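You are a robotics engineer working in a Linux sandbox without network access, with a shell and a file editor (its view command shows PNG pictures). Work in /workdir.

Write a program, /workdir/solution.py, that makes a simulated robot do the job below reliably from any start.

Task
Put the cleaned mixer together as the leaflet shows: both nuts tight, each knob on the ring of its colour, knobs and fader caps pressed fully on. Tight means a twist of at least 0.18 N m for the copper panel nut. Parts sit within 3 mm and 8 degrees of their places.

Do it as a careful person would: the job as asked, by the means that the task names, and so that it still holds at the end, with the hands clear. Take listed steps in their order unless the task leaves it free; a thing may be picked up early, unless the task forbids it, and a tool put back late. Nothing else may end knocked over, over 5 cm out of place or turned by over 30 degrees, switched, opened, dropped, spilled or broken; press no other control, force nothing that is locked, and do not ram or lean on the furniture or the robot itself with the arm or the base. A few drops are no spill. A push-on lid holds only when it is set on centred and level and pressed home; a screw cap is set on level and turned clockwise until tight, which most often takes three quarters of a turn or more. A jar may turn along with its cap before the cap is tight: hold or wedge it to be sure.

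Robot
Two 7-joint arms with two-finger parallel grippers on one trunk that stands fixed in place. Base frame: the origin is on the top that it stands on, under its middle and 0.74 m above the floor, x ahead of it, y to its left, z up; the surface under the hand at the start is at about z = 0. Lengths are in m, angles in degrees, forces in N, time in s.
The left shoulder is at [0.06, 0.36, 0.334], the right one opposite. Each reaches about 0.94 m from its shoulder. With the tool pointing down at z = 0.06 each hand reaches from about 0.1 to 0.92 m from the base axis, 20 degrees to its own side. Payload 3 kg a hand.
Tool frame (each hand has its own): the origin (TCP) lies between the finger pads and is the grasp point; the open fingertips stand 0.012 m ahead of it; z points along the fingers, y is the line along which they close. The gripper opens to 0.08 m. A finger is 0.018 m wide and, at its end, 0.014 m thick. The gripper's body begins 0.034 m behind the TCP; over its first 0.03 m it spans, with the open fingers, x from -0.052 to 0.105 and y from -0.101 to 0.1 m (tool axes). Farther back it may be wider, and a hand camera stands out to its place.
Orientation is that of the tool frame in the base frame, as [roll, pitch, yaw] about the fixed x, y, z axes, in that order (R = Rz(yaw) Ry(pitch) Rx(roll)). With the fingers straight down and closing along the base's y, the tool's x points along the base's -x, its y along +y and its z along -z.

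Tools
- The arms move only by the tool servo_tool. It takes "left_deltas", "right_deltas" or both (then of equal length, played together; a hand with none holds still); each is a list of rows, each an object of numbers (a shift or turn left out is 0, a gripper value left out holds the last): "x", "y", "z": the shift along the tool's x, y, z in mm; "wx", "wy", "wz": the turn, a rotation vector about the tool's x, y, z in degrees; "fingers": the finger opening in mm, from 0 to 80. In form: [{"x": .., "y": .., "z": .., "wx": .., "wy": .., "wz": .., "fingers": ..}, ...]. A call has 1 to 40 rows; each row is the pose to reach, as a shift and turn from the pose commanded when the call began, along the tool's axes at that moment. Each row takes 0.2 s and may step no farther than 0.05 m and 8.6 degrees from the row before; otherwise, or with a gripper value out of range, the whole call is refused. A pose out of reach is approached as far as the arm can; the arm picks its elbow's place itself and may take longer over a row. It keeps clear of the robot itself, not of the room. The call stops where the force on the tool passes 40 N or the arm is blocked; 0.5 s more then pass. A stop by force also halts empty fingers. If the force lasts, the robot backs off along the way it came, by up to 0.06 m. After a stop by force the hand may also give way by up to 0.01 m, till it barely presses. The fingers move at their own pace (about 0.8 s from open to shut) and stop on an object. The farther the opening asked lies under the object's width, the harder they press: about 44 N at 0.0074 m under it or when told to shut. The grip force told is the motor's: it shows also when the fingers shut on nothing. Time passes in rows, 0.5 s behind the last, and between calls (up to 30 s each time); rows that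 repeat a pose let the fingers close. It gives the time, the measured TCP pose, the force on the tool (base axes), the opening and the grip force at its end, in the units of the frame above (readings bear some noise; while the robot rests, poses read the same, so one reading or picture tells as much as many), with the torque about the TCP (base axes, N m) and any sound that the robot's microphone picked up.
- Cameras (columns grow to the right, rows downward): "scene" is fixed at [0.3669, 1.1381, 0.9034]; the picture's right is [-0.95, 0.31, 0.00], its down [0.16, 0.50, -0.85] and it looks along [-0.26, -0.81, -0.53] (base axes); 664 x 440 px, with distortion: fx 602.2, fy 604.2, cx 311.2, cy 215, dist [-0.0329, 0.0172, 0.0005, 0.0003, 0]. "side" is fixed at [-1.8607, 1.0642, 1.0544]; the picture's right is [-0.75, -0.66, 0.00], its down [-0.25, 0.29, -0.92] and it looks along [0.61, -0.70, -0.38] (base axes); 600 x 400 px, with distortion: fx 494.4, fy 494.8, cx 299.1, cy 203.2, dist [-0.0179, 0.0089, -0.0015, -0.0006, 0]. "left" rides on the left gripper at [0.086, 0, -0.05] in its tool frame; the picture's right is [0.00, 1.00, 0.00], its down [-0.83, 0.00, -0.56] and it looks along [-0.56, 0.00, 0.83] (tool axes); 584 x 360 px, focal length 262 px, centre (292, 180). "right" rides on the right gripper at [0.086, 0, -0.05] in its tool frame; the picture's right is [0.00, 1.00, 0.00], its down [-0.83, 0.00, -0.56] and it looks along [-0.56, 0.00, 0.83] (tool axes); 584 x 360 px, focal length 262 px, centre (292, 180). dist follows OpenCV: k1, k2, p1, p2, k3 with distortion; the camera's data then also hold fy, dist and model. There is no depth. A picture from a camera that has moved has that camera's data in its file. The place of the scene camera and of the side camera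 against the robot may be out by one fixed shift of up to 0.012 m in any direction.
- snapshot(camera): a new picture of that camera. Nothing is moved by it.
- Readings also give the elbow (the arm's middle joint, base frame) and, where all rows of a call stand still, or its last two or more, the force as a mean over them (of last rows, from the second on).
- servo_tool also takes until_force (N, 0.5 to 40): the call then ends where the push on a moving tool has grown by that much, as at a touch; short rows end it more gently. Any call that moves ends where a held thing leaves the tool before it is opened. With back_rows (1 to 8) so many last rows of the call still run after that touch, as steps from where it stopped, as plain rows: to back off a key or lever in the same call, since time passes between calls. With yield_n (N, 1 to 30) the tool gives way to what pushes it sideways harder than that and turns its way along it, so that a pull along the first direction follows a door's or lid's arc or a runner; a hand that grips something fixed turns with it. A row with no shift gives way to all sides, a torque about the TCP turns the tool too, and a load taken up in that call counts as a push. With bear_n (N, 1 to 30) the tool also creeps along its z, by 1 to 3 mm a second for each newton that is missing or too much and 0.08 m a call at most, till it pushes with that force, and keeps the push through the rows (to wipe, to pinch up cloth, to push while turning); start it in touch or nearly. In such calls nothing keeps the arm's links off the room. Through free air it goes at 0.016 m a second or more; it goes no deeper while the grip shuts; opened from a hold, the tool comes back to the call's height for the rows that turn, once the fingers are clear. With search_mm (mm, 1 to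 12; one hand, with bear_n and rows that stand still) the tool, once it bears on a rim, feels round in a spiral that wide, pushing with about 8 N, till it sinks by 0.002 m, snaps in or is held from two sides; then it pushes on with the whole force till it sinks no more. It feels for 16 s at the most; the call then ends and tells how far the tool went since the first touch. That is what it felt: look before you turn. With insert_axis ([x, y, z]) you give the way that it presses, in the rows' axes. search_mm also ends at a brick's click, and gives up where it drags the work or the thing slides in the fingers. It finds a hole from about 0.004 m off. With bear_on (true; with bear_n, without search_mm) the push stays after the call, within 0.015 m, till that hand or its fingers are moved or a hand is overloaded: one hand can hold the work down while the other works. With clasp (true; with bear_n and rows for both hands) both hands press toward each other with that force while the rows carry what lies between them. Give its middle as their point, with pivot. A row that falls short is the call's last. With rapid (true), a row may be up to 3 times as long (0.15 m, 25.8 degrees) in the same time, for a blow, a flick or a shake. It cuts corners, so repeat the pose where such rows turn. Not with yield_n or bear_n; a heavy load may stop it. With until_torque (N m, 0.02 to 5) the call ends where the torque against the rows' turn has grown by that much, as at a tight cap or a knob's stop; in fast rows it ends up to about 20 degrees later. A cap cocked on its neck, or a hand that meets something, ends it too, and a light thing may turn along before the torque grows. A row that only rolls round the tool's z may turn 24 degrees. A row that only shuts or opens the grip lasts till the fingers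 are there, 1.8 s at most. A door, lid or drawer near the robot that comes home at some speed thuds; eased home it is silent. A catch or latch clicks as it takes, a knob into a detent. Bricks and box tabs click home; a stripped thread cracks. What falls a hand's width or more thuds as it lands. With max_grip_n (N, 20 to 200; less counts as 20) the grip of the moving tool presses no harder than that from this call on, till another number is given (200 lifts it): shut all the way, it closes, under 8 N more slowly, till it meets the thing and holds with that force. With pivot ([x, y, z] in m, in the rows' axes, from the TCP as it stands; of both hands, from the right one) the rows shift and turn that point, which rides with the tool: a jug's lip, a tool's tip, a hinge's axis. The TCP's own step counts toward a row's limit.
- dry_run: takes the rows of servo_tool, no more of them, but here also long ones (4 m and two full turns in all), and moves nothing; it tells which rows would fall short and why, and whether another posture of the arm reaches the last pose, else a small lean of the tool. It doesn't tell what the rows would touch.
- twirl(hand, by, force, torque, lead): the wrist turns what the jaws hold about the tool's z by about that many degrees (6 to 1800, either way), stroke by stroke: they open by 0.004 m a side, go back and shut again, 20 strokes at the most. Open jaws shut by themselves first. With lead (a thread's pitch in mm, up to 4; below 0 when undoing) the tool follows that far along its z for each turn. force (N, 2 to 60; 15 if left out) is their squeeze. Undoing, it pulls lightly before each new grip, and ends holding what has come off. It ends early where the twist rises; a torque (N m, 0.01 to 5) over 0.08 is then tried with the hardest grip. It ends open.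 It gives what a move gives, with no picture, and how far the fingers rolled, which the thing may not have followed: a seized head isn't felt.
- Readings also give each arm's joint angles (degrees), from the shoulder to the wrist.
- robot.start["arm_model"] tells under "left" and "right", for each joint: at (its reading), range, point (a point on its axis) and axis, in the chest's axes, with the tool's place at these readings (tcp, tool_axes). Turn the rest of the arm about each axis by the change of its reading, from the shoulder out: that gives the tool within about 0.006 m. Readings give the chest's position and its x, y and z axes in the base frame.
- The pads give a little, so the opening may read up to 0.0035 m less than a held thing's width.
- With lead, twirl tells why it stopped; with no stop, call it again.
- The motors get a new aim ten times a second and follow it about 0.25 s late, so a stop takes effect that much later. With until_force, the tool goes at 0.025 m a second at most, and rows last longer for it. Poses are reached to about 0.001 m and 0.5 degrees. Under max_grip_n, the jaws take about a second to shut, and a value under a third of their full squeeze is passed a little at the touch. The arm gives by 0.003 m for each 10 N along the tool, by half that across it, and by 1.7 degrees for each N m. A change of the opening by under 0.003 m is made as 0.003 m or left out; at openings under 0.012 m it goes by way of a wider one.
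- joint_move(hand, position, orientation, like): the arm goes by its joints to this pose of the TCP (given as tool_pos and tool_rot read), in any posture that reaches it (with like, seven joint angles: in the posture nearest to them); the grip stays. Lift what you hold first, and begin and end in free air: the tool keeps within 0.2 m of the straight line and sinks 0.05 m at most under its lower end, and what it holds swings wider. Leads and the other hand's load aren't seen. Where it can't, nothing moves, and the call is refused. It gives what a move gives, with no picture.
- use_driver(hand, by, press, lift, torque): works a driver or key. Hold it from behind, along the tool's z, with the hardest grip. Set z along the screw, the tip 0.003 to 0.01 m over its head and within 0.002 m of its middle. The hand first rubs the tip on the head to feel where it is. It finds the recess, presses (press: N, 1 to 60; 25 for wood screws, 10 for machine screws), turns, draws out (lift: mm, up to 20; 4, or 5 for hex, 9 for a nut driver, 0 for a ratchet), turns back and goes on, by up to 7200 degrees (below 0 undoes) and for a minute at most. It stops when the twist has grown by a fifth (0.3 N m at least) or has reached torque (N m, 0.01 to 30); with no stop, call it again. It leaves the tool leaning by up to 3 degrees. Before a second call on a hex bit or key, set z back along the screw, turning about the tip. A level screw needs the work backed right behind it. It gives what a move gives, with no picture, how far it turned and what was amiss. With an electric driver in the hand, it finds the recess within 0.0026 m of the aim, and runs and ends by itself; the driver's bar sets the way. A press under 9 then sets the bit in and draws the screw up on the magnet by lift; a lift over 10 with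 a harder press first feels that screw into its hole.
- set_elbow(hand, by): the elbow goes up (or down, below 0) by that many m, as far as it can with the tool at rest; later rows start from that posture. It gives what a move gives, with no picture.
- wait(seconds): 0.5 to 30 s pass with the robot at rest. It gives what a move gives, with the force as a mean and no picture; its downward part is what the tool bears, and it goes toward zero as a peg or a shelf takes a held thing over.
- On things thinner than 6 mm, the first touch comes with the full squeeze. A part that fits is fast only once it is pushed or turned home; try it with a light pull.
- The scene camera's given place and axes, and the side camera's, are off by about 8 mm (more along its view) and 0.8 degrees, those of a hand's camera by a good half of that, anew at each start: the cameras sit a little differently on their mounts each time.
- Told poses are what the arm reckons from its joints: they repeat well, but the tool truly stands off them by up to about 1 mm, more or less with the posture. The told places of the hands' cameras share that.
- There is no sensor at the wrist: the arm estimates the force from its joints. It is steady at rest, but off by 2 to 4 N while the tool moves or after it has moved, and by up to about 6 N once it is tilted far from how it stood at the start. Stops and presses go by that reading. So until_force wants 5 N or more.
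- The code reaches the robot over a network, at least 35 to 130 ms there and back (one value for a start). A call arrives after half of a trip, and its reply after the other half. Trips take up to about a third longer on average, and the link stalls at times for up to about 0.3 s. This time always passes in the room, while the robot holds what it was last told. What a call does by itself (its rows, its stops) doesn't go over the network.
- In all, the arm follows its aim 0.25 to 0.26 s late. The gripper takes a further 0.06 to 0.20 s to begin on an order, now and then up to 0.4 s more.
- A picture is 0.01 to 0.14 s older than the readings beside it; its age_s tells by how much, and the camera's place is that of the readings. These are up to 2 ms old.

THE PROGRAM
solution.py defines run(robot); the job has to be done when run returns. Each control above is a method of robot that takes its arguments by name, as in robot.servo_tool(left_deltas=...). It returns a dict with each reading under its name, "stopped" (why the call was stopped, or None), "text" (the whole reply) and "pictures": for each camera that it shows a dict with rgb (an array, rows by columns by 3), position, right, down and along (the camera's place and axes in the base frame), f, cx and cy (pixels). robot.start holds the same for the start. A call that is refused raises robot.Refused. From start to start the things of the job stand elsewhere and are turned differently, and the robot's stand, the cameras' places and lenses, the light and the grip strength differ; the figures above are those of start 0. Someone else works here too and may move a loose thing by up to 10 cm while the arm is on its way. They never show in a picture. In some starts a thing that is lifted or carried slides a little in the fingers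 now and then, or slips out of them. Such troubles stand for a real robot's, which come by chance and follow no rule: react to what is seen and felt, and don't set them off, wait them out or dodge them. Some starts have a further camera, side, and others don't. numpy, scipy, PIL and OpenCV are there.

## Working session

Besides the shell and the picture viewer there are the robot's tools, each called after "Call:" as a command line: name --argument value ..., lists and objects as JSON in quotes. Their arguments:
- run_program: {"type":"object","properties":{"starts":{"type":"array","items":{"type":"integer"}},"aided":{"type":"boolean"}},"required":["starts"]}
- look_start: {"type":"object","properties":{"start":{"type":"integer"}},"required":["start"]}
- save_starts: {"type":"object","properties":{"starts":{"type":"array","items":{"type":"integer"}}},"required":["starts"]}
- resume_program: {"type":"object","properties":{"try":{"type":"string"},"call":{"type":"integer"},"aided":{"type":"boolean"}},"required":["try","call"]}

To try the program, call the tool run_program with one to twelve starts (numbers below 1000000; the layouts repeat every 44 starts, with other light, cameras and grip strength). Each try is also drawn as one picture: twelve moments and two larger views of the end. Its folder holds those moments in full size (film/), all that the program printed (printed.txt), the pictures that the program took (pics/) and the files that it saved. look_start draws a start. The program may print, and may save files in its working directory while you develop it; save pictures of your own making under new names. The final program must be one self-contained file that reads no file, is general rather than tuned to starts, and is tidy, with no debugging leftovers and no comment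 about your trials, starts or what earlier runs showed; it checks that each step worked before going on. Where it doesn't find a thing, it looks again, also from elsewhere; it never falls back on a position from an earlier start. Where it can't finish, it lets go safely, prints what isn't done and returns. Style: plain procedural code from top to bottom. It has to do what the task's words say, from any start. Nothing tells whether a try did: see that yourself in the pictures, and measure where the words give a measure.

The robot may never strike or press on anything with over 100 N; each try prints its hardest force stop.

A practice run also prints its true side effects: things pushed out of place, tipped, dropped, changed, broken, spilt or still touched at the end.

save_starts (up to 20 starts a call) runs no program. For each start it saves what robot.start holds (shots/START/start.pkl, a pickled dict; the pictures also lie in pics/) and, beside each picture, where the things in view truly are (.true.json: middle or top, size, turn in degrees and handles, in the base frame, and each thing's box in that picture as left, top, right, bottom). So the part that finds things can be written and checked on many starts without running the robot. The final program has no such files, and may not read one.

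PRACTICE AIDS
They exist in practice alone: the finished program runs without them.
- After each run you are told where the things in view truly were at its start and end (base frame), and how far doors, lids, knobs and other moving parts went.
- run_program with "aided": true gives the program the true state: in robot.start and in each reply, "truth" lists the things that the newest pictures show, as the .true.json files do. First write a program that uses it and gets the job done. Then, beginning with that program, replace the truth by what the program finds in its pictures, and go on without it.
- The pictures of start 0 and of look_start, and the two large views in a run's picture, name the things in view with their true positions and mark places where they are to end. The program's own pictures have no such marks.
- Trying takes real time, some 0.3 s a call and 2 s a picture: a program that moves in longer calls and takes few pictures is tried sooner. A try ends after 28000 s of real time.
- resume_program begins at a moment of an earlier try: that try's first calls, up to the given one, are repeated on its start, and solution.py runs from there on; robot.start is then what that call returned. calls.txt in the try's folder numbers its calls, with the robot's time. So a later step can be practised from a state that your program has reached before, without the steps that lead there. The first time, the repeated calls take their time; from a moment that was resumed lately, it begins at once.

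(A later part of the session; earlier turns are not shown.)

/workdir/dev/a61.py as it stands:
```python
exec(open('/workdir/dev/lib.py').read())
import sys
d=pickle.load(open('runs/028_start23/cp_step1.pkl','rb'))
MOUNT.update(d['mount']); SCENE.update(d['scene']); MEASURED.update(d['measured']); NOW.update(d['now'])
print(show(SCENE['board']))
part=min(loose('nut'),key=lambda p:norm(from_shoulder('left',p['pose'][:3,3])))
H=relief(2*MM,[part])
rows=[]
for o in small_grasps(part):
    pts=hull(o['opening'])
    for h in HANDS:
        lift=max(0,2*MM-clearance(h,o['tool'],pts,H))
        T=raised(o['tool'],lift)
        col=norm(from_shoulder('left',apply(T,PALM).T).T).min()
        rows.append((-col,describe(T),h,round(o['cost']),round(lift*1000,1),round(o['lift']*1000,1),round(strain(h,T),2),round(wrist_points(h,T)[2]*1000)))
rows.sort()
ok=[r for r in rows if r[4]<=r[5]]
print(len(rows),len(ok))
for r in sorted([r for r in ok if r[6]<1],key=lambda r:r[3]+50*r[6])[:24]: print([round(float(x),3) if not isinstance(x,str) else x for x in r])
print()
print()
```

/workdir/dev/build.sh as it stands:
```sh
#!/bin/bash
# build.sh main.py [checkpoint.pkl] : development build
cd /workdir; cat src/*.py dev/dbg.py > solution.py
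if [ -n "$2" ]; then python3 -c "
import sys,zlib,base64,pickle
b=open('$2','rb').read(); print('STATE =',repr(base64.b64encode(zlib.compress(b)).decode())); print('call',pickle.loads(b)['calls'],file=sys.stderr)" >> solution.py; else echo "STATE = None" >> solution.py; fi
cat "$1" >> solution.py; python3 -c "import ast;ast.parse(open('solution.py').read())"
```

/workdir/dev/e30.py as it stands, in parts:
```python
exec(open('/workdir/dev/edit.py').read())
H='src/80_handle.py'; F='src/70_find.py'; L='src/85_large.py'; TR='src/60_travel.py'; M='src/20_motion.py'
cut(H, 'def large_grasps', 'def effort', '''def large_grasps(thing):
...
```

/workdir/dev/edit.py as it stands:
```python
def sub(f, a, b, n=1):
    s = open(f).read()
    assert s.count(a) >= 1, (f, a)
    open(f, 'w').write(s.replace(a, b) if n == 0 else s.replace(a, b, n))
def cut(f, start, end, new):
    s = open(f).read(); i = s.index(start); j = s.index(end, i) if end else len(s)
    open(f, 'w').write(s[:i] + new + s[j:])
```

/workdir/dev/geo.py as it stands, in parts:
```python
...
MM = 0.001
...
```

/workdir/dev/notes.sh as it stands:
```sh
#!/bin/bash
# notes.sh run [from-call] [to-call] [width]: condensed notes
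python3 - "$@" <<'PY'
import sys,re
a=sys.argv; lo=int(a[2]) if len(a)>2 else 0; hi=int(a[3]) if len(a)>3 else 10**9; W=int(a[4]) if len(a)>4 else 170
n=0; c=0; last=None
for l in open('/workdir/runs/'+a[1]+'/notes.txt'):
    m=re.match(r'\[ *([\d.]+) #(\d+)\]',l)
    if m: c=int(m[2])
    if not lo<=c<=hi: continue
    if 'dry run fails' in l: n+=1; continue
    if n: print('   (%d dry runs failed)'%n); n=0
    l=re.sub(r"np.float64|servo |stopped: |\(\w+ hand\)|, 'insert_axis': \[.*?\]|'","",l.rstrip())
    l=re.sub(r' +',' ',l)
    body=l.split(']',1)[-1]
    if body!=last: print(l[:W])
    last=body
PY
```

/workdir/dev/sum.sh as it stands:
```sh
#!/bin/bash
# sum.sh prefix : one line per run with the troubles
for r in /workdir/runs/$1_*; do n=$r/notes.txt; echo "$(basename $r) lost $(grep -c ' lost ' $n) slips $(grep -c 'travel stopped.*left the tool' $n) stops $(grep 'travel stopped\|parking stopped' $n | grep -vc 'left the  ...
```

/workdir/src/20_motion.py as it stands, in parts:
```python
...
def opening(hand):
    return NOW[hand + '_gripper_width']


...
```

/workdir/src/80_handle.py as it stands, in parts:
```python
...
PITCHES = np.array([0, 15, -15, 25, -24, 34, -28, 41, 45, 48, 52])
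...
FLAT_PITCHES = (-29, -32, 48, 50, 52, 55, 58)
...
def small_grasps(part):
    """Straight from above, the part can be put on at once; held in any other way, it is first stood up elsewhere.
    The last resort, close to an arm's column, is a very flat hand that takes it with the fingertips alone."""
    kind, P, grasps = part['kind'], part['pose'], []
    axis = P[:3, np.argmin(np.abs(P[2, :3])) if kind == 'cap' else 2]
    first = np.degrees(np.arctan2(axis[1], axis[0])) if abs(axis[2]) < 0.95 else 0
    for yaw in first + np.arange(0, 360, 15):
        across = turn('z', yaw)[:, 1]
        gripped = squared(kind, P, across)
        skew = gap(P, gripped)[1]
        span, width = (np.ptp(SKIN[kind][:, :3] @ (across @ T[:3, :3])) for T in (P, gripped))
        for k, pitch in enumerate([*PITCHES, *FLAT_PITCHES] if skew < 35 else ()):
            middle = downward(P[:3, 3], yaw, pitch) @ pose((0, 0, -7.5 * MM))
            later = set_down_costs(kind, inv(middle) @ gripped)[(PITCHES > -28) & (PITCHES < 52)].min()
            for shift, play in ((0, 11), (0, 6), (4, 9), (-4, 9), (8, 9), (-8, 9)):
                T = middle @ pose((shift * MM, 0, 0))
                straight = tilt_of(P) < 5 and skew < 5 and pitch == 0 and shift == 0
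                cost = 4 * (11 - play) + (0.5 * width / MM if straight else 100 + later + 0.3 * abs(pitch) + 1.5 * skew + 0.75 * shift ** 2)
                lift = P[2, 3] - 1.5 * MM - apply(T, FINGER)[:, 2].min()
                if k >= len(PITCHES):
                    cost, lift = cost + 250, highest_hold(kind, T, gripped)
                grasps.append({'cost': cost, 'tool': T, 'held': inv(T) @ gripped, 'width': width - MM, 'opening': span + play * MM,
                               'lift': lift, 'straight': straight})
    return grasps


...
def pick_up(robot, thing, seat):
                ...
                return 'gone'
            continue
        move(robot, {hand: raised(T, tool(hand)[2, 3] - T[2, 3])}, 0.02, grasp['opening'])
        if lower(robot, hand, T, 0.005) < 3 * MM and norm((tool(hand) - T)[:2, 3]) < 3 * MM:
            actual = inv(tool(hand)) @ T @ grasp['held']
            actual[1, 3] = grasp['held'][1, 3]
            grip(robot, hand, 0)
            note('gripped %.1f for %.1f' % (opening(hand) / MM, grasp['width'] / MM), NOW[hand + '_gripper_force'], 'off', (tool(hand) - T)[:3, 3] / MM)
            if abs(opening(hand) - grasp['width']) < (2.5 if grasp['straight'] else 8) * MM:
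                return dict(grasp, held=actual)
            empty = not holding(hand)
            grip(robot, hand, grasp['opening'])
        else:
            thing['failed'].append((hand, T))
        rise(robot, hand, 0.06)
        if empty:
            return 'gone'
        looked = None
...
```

```bash
cd /workdir && grep " ang " runs/030_start23/notes.txt | cut -c14-130
```

```text
    left ang -43 pitch 50 w 60 -30:128B -15:128B 0:126B 15:128B 30:128B
    left ang -43 pitch 50 w 30 -30:128B -15:128B 0:126B 15:128B 30:128B
    left ang -43 pitch 50 w 0 -30:128B -15:128B 0:126B 15:128B 30:128B
    left ang -43 pitch 55 w 60 -30:130B -15:120B 0:116B 15:120B 30:128B
    left ang -43 pitch 55 w 30 -30:130B -15:120B 0:116B 15:120B 30:128B
    left ang -43 pitch 55 w 0 -30:130B -15:120B 0:116B 15:120B 30:128B
    left ang -43 pitch 60 w 60 -30:132B -15:120B 0:112B 15:120B 30:130B
    left ang -43 pitch 60 w 30 -30:132B -15:120B 0:112B 15:120B 30:130B
    left ang -43 pitch 60 w 0 -30:132B -15:120B 0:112B 15:120B 30:130B
   really ang 25 mm open -30 124
   really ang 25 mm open -15 120
   really ang 25 mm open 0 118
    left ang -15 pitch 50 w 60 -30:128B -15:128B 0:126B 15:126B 30:128B
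    left ang -15 pitch 50 w 30 -30:128B -15:128B 0:126B 15:126B 30:128B
    left ang -15 pitch 50 w 0 -30:128B -15:128B 0:126B 15:126B 30:128B
    left ang -15 pitch 55 w 60 -30:130B -15:118B 0:116B 15:118B 30:126B
    left ang -15 pitch 55 w 30 -30:130B -15:118B 0:116B 15:118B 30:126B
    left ang -15 pitch 55 w 0 -30:130B -15:118B 0:116B 15:118B 30:126B
    left ang -15 pitch 60 w 60 -30:132B -15:120B 0:112B 15:116B 30:126B
    left ang -15 pitch 60 w 30 -30:132B -15:120B 0:112B 15:116B 30:126B
    left ang -15 pitch 60 w 0 -30:132B -15:120B 0:112B 15:116B 30:126B
    left ang -70 pitch 50 w 60 -30:128B -15:128B 0:126B 15:128B 30:128B
    left ang -70 pitch 50 w 30 -30:128B -15:128B 0:126B 15:128B 30:128B
    left ang -70 pitch 50 w 0 -30:128B -15:128B 0:126B 15:128B 30:128B
    left ang -70 pitch 55 w 60 -30:126B -15:118B 0:116B 15:118B 30:128B
    left ang -70 pitch 55 w 30 -30:126B -15:118B 0:116B 15:118B 30:128B
    left ang -70 pitch 55 w 0 -30:126B -15:118B 0:116B 15:118B 30:128B
    left ang -70 pitch 60 w 60 -30:128B -15:118B 0:112B 15:120B 30:130B
    left ang -70 pitch 60 w 30 -30:128B -15:118B 0:112B 15:120B 30:130B
    left ang -70 pitch 60 w 0 -30:128B -15:118B 0:112B 15:120B 30:130B
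```

```bash
cd /workdir && cat > dev/e31.py <<'EOF'
exec(open('/workdir/dev/edit.py').read())
H='src/80_handle.py'
sub(H, "        for k, pitch in enumerate([*PITCHES, *FLAT_PITCHES] if skew < 35 else ()):", "        for pitch, flat in [(pitch, False) for pitch in PITCHES if skew < 35] + [(pitch, True) for pitch in FLAT_PITCHES]:")
sub(H, "if k >= len(PITCHES):", "if flat:")
sub(H, "            if abs(opening(hand) - grasp['width']) < (2.5 if grasp['straight'] else 8) * MM:\n                return dict(grasp, held=actual)",
"""            if abs(opening(hand) - grasp['width']) < 2.5 * MM:
                return dict(grasp, held=actual)
            if not grasp['straight'] and grasp['width'] - 8 * MM < opening(hand) < grasp['opening'] - 3 * MM:
                return dict(grasp, held=actual, width=opening(hand))""")
EOF
python3 dev/e31.py && python3 dev/a61.py | cut -c1-100 | head -12 && dev/build.sh dev/empty.py runs/028_start23/cp_step1.pkl
```

```text
(364.6 0.3 30.0 | yaw 0.1 tilt 0.0)
4656 1728
[-0.094, '(158 280 22.5 yaw 0 pitch 48)', 'left', 280.0, 11.8, 14.1, 0.94, 230.0]
[-0.094, '(158 280 22.5 yaw 0 pitch 48)', 'right', 280.0, 11.8, 14.1, 0.94, 622.0]
[-0.1, '(147 274 30.8 yaw -90 pitch 55)', 'left', 467.0, 14.8, 15.0, 0.67, 246.0]
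[-0.1, '(147 274 30.8 yaw -90 pitch 55)', 'right', 467.0, 14.8, 15.0, 0.67, 489.0]
[-0.096, '(147 274 28.5 yaw -90 pitch 52)', 'left', 466.0, 12.2, 15.0, 0.85, 235.0]
[-0.096, '(147 274 28.5 yaw -90 pitch 52)', 'right', 466.0, 12.2, 15.0, 0.85, 488.0]
[-0.094, '(147 274 28.6 yaw -90 pitch 50)', 'left', 465.0, 12.1, 14.0, 0.97, 227.0]
[-0.094, '(147 274 28.6 yaw -90 pitch 50)', 'right', 465.0, 12.1, 14.0, 0.97, 487.0]
[-0.101, '(148 274 30.8 yaw -75 pitch 55)', 'left', 489.0, 14.8, 15.0, 0.62, 257.0]
[-0.1, '(147 274 30.8 yaw -90 pitch 55)', 'left', 487.0, 14.8, 15.0, 0.67, 246.0]call 203
```

Call:
resume_program --try "028_start23" --call 203 --aided true

```text
start 23: the program ran to its end; ended at 1175 s after 387 calls; force stops 0; side effects: none; picture: runs/031_start23/film.png
truly, at the start (base frame, m): channel card middle [0.37, -0.17, 0.031], turned -90.0 degrees; channel card middle [0.257, -0.249, 0.031], turned 80.0 degrees; channel card middle [0.444, -0.27, 0.031], turned -55.0 degrees; mixer panel middle [0.36, 0.26, 0.04], turned -90.0 degrees; copper panel nut middle [0.193, 0.127, 0.019], turned 96.0 degrees; copper panel nut middle [0.145, 0.28, 0.012], turned 89.0 degrees; blue knob middle [0.14, 0.1, 0.008], turned 102.0 degrees; white knob middle [0.172, 0.027, 0.021], turned 30.0 degrees; fader cap middle [0.123, -0.178, 0.008], turned 25.0 degrees; blue knob middle [0.238, 0.111, 0.021], turned -46.0 degrees; white knob middle [0.149, -0.236, 0.009], turned -25.0 degrees; fader cap middle [0.166, -0.184, 0.02], turned -154.0 degrees; blue knob middle [0.141, 0.14, 0.009], turned 63.0 degrees; white knob middle [0.217, -0.083, 0.021], turned 6.0 degrees; fader cap middle [0.128, -0.096, 0.008], turned -149.0 degrees; mixer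 leaflet middle [0.593, 0.097, 0.133], turned -88.0 degrees
truly, at the end (base frame, m): channel card middle [0.366, 0.058, 0.049], turned -90.0 degrees; channel card middle [0.366, -0.053, 0.049], turned -90.0 degrees; channel card middle [0.366, 0.002, 0.049], turned -90.0 degrees; mixer panel middle [0.365, 0.003, 0.068], turned -90.0 degrees; copper panel nut middle [0.431, -0.089, 0.062], turned 26.0 degrees; copper panel nut middle [0.431, 0.093, 0.062], turned -11.0 degrees; blue knob middle [0.404, 0.058, 0.065], turned 68.0 degrees; white knob middle [0.369, 0.002, 0.065], turned 45.0 degrees; fader cap middle [0.326, 0.057, 0.064], turned 90.0 degrees; blue knob middle [0.404, -0.053, 0.065], turned -151.0 degrees; white knob middle [0.369, 0.058, 0.065], turned -25.0 degrees; fader cap middle [0.326, 0.002, 0.064], turned -90.0 degrees; blue knob middle [0.404, 0.002, 0.065], turned 49.0 degrees; white knob middle [0.369, -0.053, 0.065], turned 35.0 degrees; fader cap middle [0.326, -0.053, 0.064], turned -90.0 degrees; door lever middle [0.614, 0.761, 0.281], turned to -0.0 degrees (shut 0.0, open 40.0)
truly, parts that move: door lever turns from 0 (shut) to 40 (open) degrees: -0 at the start, -0 to -0 on the way, -0 at the end
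The mixer is put together.
```

```bash
cd /workdir && dev/sum.sh 031; dev/notes.sh 031_start23 203 300 150 | grep -v joint_move | head -44; dev/build.sh dev/empty.py
```

```text
031_start23 lost 1 slips 0 stops 8 nograsp 0 setdown 5 dry 14 jm 10 probes 9 tip 0 limit 0 leant 0 tight 6, END [] []
[ 417.6 #203] CHECKPOINT cards
[ 417.6 #203] CHECKPOINT survey
[ 417.6 #203] CHECKPOINT step1
[ 417.6 #204] grasp nut right (430 -637 20.9 yaw 1 pitch 0) move cost 207 open 35
[ 423.9 #206] agreement 0.31
[ 423.9 #206] inspect nut (427.1 -654.9 13.3 | yaw -108.1 tilt 115.5) TRUE-est [-282.1 934.9 -1.3] tilt 90/115
[ 423.9 #207] grasp nut right (427 -655 20.8 yaw -17 pitch 0) move cost 205 open 35
[ 432.7 #210] gripped 0.0 for 22.6 18.1 off [-0.12 -0.38 0.19]
[ 435.6 #212] lost nut near [ 0.43 -0.65 0.01]
[ 440.2 #216] rejected nut (454.0 -500.7 11.8 | yaw -131.3 tilt 90.0) 0.22
   (1 dry runs failed)
   (2 dry runs failed)
   (2 dry runs failed)
   (1 dry runs failed)
   (2 dry runs failed)
[ 464.8 #233] grasp nut left (150 275 30.8 yaw -60 pitch 55) move cost 511 open 32
[ 472.4 #236] agreement 0.65
[ 472.4 #236] inspect nut (145.9 282.0 11.8 | yaw -91.4 tilt 90.0) TRUE-est [-0.9 -2. 0.2] tilt 90/90
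   (1 dry runs failed)
[ 472.4 #238] grasp nut left (150 278 30.8 yaw -46 pitch 55) move cost 534 open 34
[ 482.7 #241] gripped 9.6 for 13.0 23.8 off [0.14 0.56 1.22]
[ 483.9 #243] set down nut (374 -229 40.1 yaw -60 pitch 0) cost 117
[ 497.3 #249] grasp nut left (375 -242 28.5 yaw -150 pitch 52) move cost 148 open 35
[ 503.7 #251] agreement 0.74
[ 503.7 #251] inspect nut (382.8 -239.8 23.7 | yaw -63.9 tilt 90.0) TRUE-est [-0.8 0.8 0.3] tilt 90/90
[ 503.7 #252] grasp nut left (378 -242 28.5 yaw -154 pitch 52) move cost 148 open 35
[ 512.5 #255] gripped 22.9 for 22.6 24.2 off [-0.24 0.21 -0.28]
[ 513.8 #257] set down nut (413 -268 28.8 yaw -150 pitch -28) cost 26
[ 524.1 #262] grasp nut left (410 -270 28.8 yaw -150 pitch 0) straight cost 11 open 35
[ 528.7 #264] face 0 1.0 [-0.32 -0.04] tilt was 0
[ 528.7 #264] face 180 0.47 [-0.17 -0.07] tilt was 0
[ 528.7 #264] agreement 1
[ 528.7 #264] inspect nut (412.8 -268.5 19.0 | yaw 0.0 tilt 0.0) TRUE-est [ 0.2 0.5 -0. ] tilt 0/0
[ 528.7 #265] grasp nut left (413 -269 26.5 yaw -150 pitch 0) straight cost 11 open 35
[ 537.5 #268] gripped 22.9 for 22.6 23.0 off [ 0.27 -0.57 0.09]
[ 545.8 #272] mixer (365.8 1.3 29.8 | yaw -0.1 tilt 0.2) 0.87
[ 545.8 #272] in hand nut [-0.1 0.03 0.21] 1.0 TRUE-est [-0.6 -0.3 -0.4] tilt 1/0
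[ 552.8 #276] [left] 22 {until_force: 7} row 12 : touch pos [432.6 92.4 75.7] F [0.1, -0.1, 0.2] M [0.02, 0.1, 0.13] w 0.0231 24.5
[ 554.1 #277] [left] 13 {until_force: 7} row 3 : touch pos [432.6 92.3 75.8] F [0.2, -0.2, 0.7] M [0.09, 0.15, 0.14] w 0.0229 24.2
[ 554.1 #277] rests at 7.4 [0. 0.]
[ 557.4 #279] [left] 8 {} None pos [432.3 90.4 74.8] F [3.0, -5.6, -1.5] M [-0.02, 0.27, 0.06] w 0.0229 23.7
[ 559.1 #280] [left] 8 {until_force: 7} row 5 : touch pos [431.4 91.3 75. ] F [-0.6, -1.9, 0.2] M [-0.03, 0.29, 0.01] w 0.0229 24.1
[ 559.1 #280] pulled up 0.2
```

Call:
run_program --starts '[25,18,11,3,15,8]' --aided true

```text
start 25: the program ran to its end; ended at 1244 s after 578 calls; force stops 0; side effects: none; picture: runs/032_start25/film.png
truly, at the start (base frame, m): channel card middle [0.42, -0.17, 0.031], turned -90.0 degrees; channel card middle [0.42, -0.245, 0.031], turned 90.0 degrees; channel card middle [0.425, -0.393, 0.031], turned 155.0 degrees; mixer panel middle [0.41, 0.26, 0.04], turned -90.0 degrees; copper panel nut middle [0.198, 0.205, 0.01], turned 168.0 degrees; copper panel nut middle [0.177, 0.132, 0.007], turned -89.0 degrees; blue knob middle [0.177, 0.046, 0.009], turned 45.0 degrees; white knob middle [0.214, -0.035, 0.021], turned 142.0 degrees; fader cap middle [0.186, 0.092, 0.011], turned 89.0 degrees; blue knob middle [0.258, 0.279, 0.021], turned -168.0 degrees; white knob middle [0.252, 0.352, 0.021], turned -77.0 degrees; fader cap middle [0.283, -0.368, 0.02], turned 111.0 degrees; blue knob middle [0.247, -0.254, 0.021], turned 173.0 degrees; white knob middle [0.189, -0.167, 0.009], turned -35.0 degrees; fader cap middle [0.198, -0.303, 0.008], turned 149.0 degrees; mixer leaflet middle [0.645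, 0.014, 0.133], turned -90.0 degrees
truly, at the end (base frame, m): channel card middle [0.417, 0.056, 0.049], turned -91.0 degrees; channel card middle [0.416, -0.001, 0.049], turned -91.0 degrees; channel card middle [0.415, -0.055, 0.049], turned -91.0 degrees; mixer panel middle [0.416, 0.0, 0.068], turned -91.0 degrees; copper panel nut middle [0.484, 0.09, 0.061], turned -171.0 degrees; copper panel nut middle [0.48, -0.092, 0.062], turned -114.0 degrees; blue knob middle [0.453, -0.056, 0.065], turned 15.0 degrees; white knob middle [0.418, -0.056, 0.065], turned 124.0 degrees; fader cap middle [0.377, 0.056, 0.064], turned -91.0 degrees; blue knob middle [0.455, 0.055, 0.065], turned 86.0 degrees; white knob middle [0.42, 0.056, 0.065], turned 132.0 degrees; fader cap middle [0.375, -0.055, 0.064], turned -91.0 degrees; blue knob middle [0.454, -0.002, 0.065], turned -82.0 degrees; white knob middle [0.419, -0.001, 0.065], turned 129.0 degrees; fader cap middle [0.376, 0.0, 0.064], turned -91.0 degrees; work shorts middle [0.228, -0.82, 0.003], its own corners (two of the hem, then the upper outer ends) [[-0.01, -0.503, 0.006], [-0.009, -1.137, 0.006], [0.47, -1.018, 0.007], [0.469, -0.625, 0.011]], the middle of its top edge [0.47, -0.82, 0.002], 100% lying open
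The mixer is put together.

start 18: the program ran to its end; ended at 1035 s after 477 calls; force stops 0; side effects: none; picture: runs/032_start18/film.png
truly, at the start (base frame, m): channel card middle [0.37, -0.22, 0.031], turned -90.0 degrees; channel card middle [0.303, -0.341, 0.031], turned 94.0 degrees; channel card middle [0.34, -0.421, 0.031], turned 79.0 degrees; mixer panel middle [0.36, 0.21, 0.04], turned -90.0 degrees; copper panel nut middle [0.194, 0.012, 0.019], turned -112.0 degrees; copper panel nut middle [0.162, 0.064, 0.019], turned -144.0 degrees; blue knob middle [0.234, -0.214, 0.021], turned -88.0 degrees; white knob middle [0.131, -0.017, 0.009], turned -180.0 degrees; fader cap middle [0.192, -0.339, 0.02], turned 69.0 degrees; blue knob middle [0.169, -0.167, 0.021], turned 128.0 degrees; white knob middle [0.212, 0.098, 0.021], turned -162.0 degrees; fader cap middle [0.195, -0.281, 0.02], turned 79.0 degrees; blue knob middle [0.137, 0.154, 0.009], turned -153.0 degrees; white knob middle [0.163, -0.085, 0.021], turned 54.0 degrees; fader cap middle [0.211, -0.054, 0.02], turned -40.0 degrees; mixer leaflet middle [0.588, -0.07, 0.133], turned -91.0 degrees
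truly, at the end (base frame, m): channel card middle [0.366, 0.006, 0.049], turned -91.0 degrees; channel card middle [0.366, -0.049, 0.049], turned -90.0 degrees; channel card middle [0.365, -0.105, 0.049], turned -90.0 degrees; mixer panel middle [0.365, -0.049, 0.068], turned -90.0 degrees; copper panel nut middle [0.431, 0.041, 0.062], turned -98.0 degrees; copper panel nut middle [0.431, -0.141, 0.062], turned 170.0 degrees; blue knob middle [0.403, -0.105, 0.065], turned 3.0 degrees; white knob middle [0.368, -0.105, 0.065], turned 154.0 degrees; fader cap middle [0.326, 0.006, 0.064], turned 89.0 degrees; blue knob middle [0.404, -0.049, 0.065], turned 158.0 degrees; white knob middle [0.369, -0.049, 0.065], turned 164.0 degrees; fader cap middle [0.326, -0.049, 0.064], turned -90.0 degrees; blue knob middle [0.404, 0.005, 0.065], turned 41.0 degrees; white knob middle [0.369, 0.006, 0.065], turned 159.0 degrees; fader cap middle [0.325, -0.105, 0.064], turned -91.0 degrees; door lever middle [0.614, 0.711, 0.281], turned to -0.0 degrees (shut 0.0, open 40.0)
truly, parts that move: door lever turns from 0 (shut) to 40 (open) degrees: -0 at the start, -0 to -0 on the way, -0 at the end
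The mixer is put together.

start 11: the program ran to its end; ended at 932 s after 439 calls; force stops 0; side effects: none; picture: runs/032_start11/film.png
truly, at the start (base frame, m): channel card middle [0.382, -0.203, 0.031], turned 123.0 degrees; channel card middle [0.488, -0.305, 0.031], turned -1.0 degrees; channel card middle [0.373, -0.363, 0.031], turned -76.0 degrees; mixer panel middle [0.41, 0.26, 0.04], turned -90.0 degrees; copper panel nut middle [0.28, 0.127, 0.019], turned 39.0 degrees; copper panel nut middle [0.18, -0.024, 0.007], turned -2.0 degrees; blue knob middle [0.211, -0.304, 0.021], turned -132.0 degrees; white knob middle [0.301, 0.333, 0.021], turned 141.0 degrees; fader cap middle [0.239, -0.206, 0.02], turned -135.0 degrees; blue knob middle [0.295, -0.292, 0.021], turned -155.0 degrees; white knob middle [0.244, 0.278, 0.021], turned -98.0 degrees; fader cap middle [0.263, 0.083, 0.02], turned -119.0 degrees; blue knob middle [0.199, -0.191, 0.009], turned -105.0 degrees; white knob middle [0.247, -0.09, 0.021], turned -90.0 degrees; fader cap middle [0.197, -0.265, 0.008], turned 35.0 degrees; mixer leaflet middle [0.644, 0.043, 0.133], turned -88.0 degrees
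truly, at the end (base frame, m): channel card middle [0.417, 0.055, 0.049], turned -91.0 degrees; channel card middle [0.416, 0.0, 0.049], turned -91.0 degrees; channel card middle [0.415, -0.055, 0.049], turned -91.0 degrees; mixer panel middle [0.416, 0.0, 0.068], turned -91.0 degrees; copper panel nut middle [0.483, 0.09, 0.062], turned 53.0 degrees; copper panel nut middle [0.48, -0.092, 0.062], turned -5.0 degrees; blue knob middle [0.455, 0.055, 0.065], turned 23.0 degrees; white knob middle [0.419, 0.0, 0.065], turned 53.0 degrees; fader cap middle [0.376, 0.001, 0.064], turned -91.0 degrees; blue knob middle [0.453, -0.056, 0.065], turned -68.0 degrees; white knob middle [0.42, 0.055, 0.065], turned -113.0 degrees; fader cap middle [0.375, -0.054, 0.064], turned -92.0 degrees; blue knob middle [0.454, 0.0, 0.065], turned -107.0 degrees; white knob middle [0.418, -0.055, 0.065], turned -69.0 degrees; fader cap middle [0.377, 0.055, 0.064], turned 89.0 degrees; work shorts middle [0.228, -0.82, 0.003], its own corners (two of the hem, then the upper outer ends) [[-0.01, -0.503, 0.006], [-0.009, -1.137, 0.006], [0.47, -1.018, 0.007], [0.469, -0.625, 0.011]], the middle of its top edge [0.47, -0.82, 0.002], 100% lying open
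The mixer is put together.

start 3: the program ran to its end; ended at 987 s after 467 calls; force stops 0; side effects: none; picture: runs/032_start3/film.png
truly, at the start (base frame, m): channel card middle [0.42, -0.17, 0.031], turned -90.0 degrees; channel card middle [0.398, -0.258, 0.031], turned 85.0 degrees; channel card middle [0.364, -0.375, 0.031], turned 81.0 degrees; mixer panel middle [0.41, 0.26, 0.04], turned -90.0 degrees; copper panel nut middle [0.242, -0.01, 0.019], turned 162.0 degrees; copper panel nut middle [0.181, 0.219, 0.007], turned 116.0 degrees; blue knob middle [0.276, -0.154, 0.021], turned 179.0 degrees; white knob middle [0.24, 0.063, 0.021], turned -166.0 degrees; fader cap middle [0.212, -0.276, 0.02], turned -29.0 degrees; blue knob middle [0.259, -0.071, 0.021], turned -74.0 degrees; white knob middle [0.221, 0.303, 0.021], turned 118.0 degrees; fader cap middle [0.269, -0.302, 0.02], turned -166.0 degrees; blue knob middle [0.174, -0.109, 0.009], turned -97.0 degrees; white knob middle [0.178, -0.047, 0.009], turned -150.0 degrees; fader cap middle [0.195, -0.174, 0.007], turned 103.0 degrees; mixer leaflet middle [0.635, -0.034, 0.133], turned -89.0 degrees
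truly, at the end (base frame, m): channel card middle [0.416, 0.055, 0.049], turned -90.0 degrees; channel card middle [0.416, 0.0, 0.049], turned -90.0 degrees; channel card middle [0.415, -0.055, 0.049], turned -91.0 degrees; mixer panel middle [0.415, 0.0, 0.068], turned -90.0 degrees; copper panel nut middle [0.481, -0.091, 0.062], turned 134.0 degrees; copper panel nut middle [0.481, 0.091, 0.062], turned 45.0 degrees; blue knob middle [0.454, 0.0, 0.065], turned -92.0 degrees; white knob middle [0.418, -0.055, 0.065], turned -158.0 degrees; fader cap middle [0.376, 0.0, 0.064], turned 90.0 degrees; blue knob middle [0.453, -0.056, 0.065], turned -89.0 degrees; white knob middle [0.419, 0.055, 0.065], turned -19.0 degrees; fader cap middle [0.375, -0.055, 0.064], turned -90.0 degrees; blue knob middle [0.454, 0.055, 0.065], turned -67.0 degrees; white knob middle [0.419, 0.0, 0.065], turned -113.0 degrees; fader cap middle [0.376, 0.055, 0.064], turned -90.0 degrees; work shorts middle [0.228, -0.82, 0.003], its own corners (two of the hem, then the upper outer ends) [[-0.01, -0.503, 0.006], [-0.01, -1.137, 0.006], [0.47, -1.018, 0.007], [0.469, -0.625, 0.011]], the middle of its top edge [0.47, -0.82, 0.002], 100% lying open
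The mixer is put together.

start 15: the program ran to its end; ended at 1022 s after 482 calls; force stops 0; side effects: none; picture: runs/032_start15/film.png
truly, at the start (base frame, m): channel card middle [0.42, -0.27, 0.031], turned -90.0 degrees; channel card middle [0.465, -0.496, 0.031], turned 71.0 degrees; channel card middle [0.513, -0.404, 0.031], turned -99.0 degrees; mixer panel middle [0.41, 0.16, 0.04], turned -90.0 degrees; copper panel nut middle [0.19, 0.183, 0.012], turned 106.0 degrees; copper panel nut middle [0.185, -0.121, 0.007], turned -99.0 degrees; blue knob middle [0.289, -0.427, 0.021], turned 37.0 degrees; white knob middle [0.169, -0.161, 0.009], turned -155.0 degrees; fader cap middle [0.193, -0.275, 0.008], turned 165.0 degrees; blue knob middle [0.196, 0.131, 0.009], turned 35.0 degrees; white knob middle [0.294, 0.169, 0.021], turned 132.0 degrees; fader cap middle [0.227, -0.266, 0.02], turned -35.0 degrees; blue knob middle [0.201, -0.181, 0.009], turned 177.0 degrees; white knob middle [0.271, 0.064, 0.021], turned 87.0 degrees; fader cap middle [0.242, -0.352, 0.02], turned 145.0 degrees; mixer leaflet middle [0.646, -0.088, 0.133], turned -90.0 degrees
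truly, at the end (base frame, m): channel card middle [0.416, -0.043, 0.049], turned -90.0 degrees; channel card middle [0.415, -0.154, 0.049], turned -90.0 degrees; channel card middle [0.416, -0.099, 0.049], turned -90.0 degrees; mixer panel middle [0.416, -0.098, 0.068], turned -90.0 degrees; copper panel nut middle [0.482, -0.008, 0.062], turned 164.0 degrees; copper panel nut middle [0.481, -0.19, 0.062], turned 94.0 degrees; blue knob middle [0.454, -0.099, 0.065], turned 81.0 degrees; white knob middle [0.419, -0.043, 0.065], turned -51.0 degrees; fader cap middle [0.376, -0.043, 0.064], turned -90.0 degrees; blue knob middle [0.453, -0.154, 0.065], turned 33.0 degrees; white knob middle [0.419, -0.099, 0.065], turned 106.0 degrees; fader cap middle [0.375, -0.153, 0.064], turned 89.0 degrees; blue knob middle [0.454, -0.043, 0.065], turned 177.0 degrees; white knob middle [0.418, -0.154, 0.065], turned 67.0 degrees; fader cap middle [0.376, -0.099, 0.064], turned -91.0 degrees; work shorts middle [0.228, -0.92, 0.003], its own corners (two of the hem, then the upper outer ends) [[-0.01, -0.603, 0.006], [-0.009, -1.237, 0.006], [0.47, -1.118, 0.007], [0.469, -0.725, 0.011]], the middle of its top edge [0.47, -0.92, 0.002], 100% lying open
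The mixer is put together.

start 8: the program ran to its end; ended at 1096 s after 499 calls; force stops 1, the hardest at 40 N; side effects: none; picture: runs/032_start8/film.png
truly, at the start (base frame, m): channel card middle [0.458, -0.155, 0.031], turned 97.0 degrees; channel card middle [0.426, -0.234, 0.031], turned 76.0 degrees; channel card middle [0.423, -0.392, 0.031], turned -83.0 degrees; mixer panel middle [0.41, 0.26, 0.04], turned -90.0 degrees; copper panel nut middle [0.167, 0.245, 0.007], turned 63.0 degrees; copper panel nut middle [0.234, 0.071, 0.019], turned -24.0 degrees; blue knob middle [0.17, -0.026, 0.009], turned -19.0 degrees; white knob middle [0.303, 0.347, 0.021], turned -107.0 degrees; fader cap middle [0.193, -0.261, 0.008], turned 27.0 degrees; blue knob middle [0.261, -0.231, 0.021], turned -104.0 degrees; white knob middle [0.187, 0.031, 0.009], turned -107.0 degrees; fader cap middle [0.246, -0.154, 0.02], turned 165.0 degrees; blue knob middle [0.288, 0.253, 0.021], turned 27.0 degrees; white knob middle [0.24, -0.339, 0.021], turned 142.0 degrees; fader cap middle [0.293, -0.174, 0.02], turned -61.0 degrees; mixer leaflet middle [0.647, 0.03, 0.133], turned -89.0 degrees
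truly, at the end (base frame, m): channel card middle [0.417, 0.056, 0.049], turned -91.0 degrees; channel card middle [0.416, 0.0, 0.049], turned -90.0 degrees; channel card middle [0.414, -0.055, 0.049], turned -90.0 degrees; mixer panel middle [0.416, 0.0, 0.068], turned -91.0 degrees; copper panel nut middle [0.483, 0.09, 0.062], turned -47.0 degrees; copper panel nut middle [0.481, -0.092, 0.062], turned -76.0 degrees; blue knob middle [0.455, 0.055, 0.065], turned -52.0 degrees; white knob middle [0.419, 0.0, 0.065], turned -138.0 degrees; fader cap middle [0.377, 0.056, 0.064], turned 89.0 degrees; blue knob middle [0.454, 0.0, 0.065], turned -21.0 degrees; white knob middle [0.417, -0.055, 0.065], turned -122.0 degrees; fader cap middle [0.376, 0.0, 0.064], turned -91.0 degrees; blue knob middle [0.452, -0.056, 0.065], turned 12.0 degrees; white knob middle [0.42, 0.056, 0.065], turned -69.0 degrees; fader cap middle [0.375, -0.055, 0.064], turned -91.0 degrees; work shorts middle [0.228, -0.82, 0.003], its own corners (two of the hem, then the upper outer ends) [[-0.01, -0.503, 0.006], [-0.01, -1.137, 0.006], [0.47, -1.018, 0.007], [0.469, -0.625, 0.011]], the middle of its top edge [0.47, -0.82, 0.002], 100% lying open
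The mixer is put together.
```

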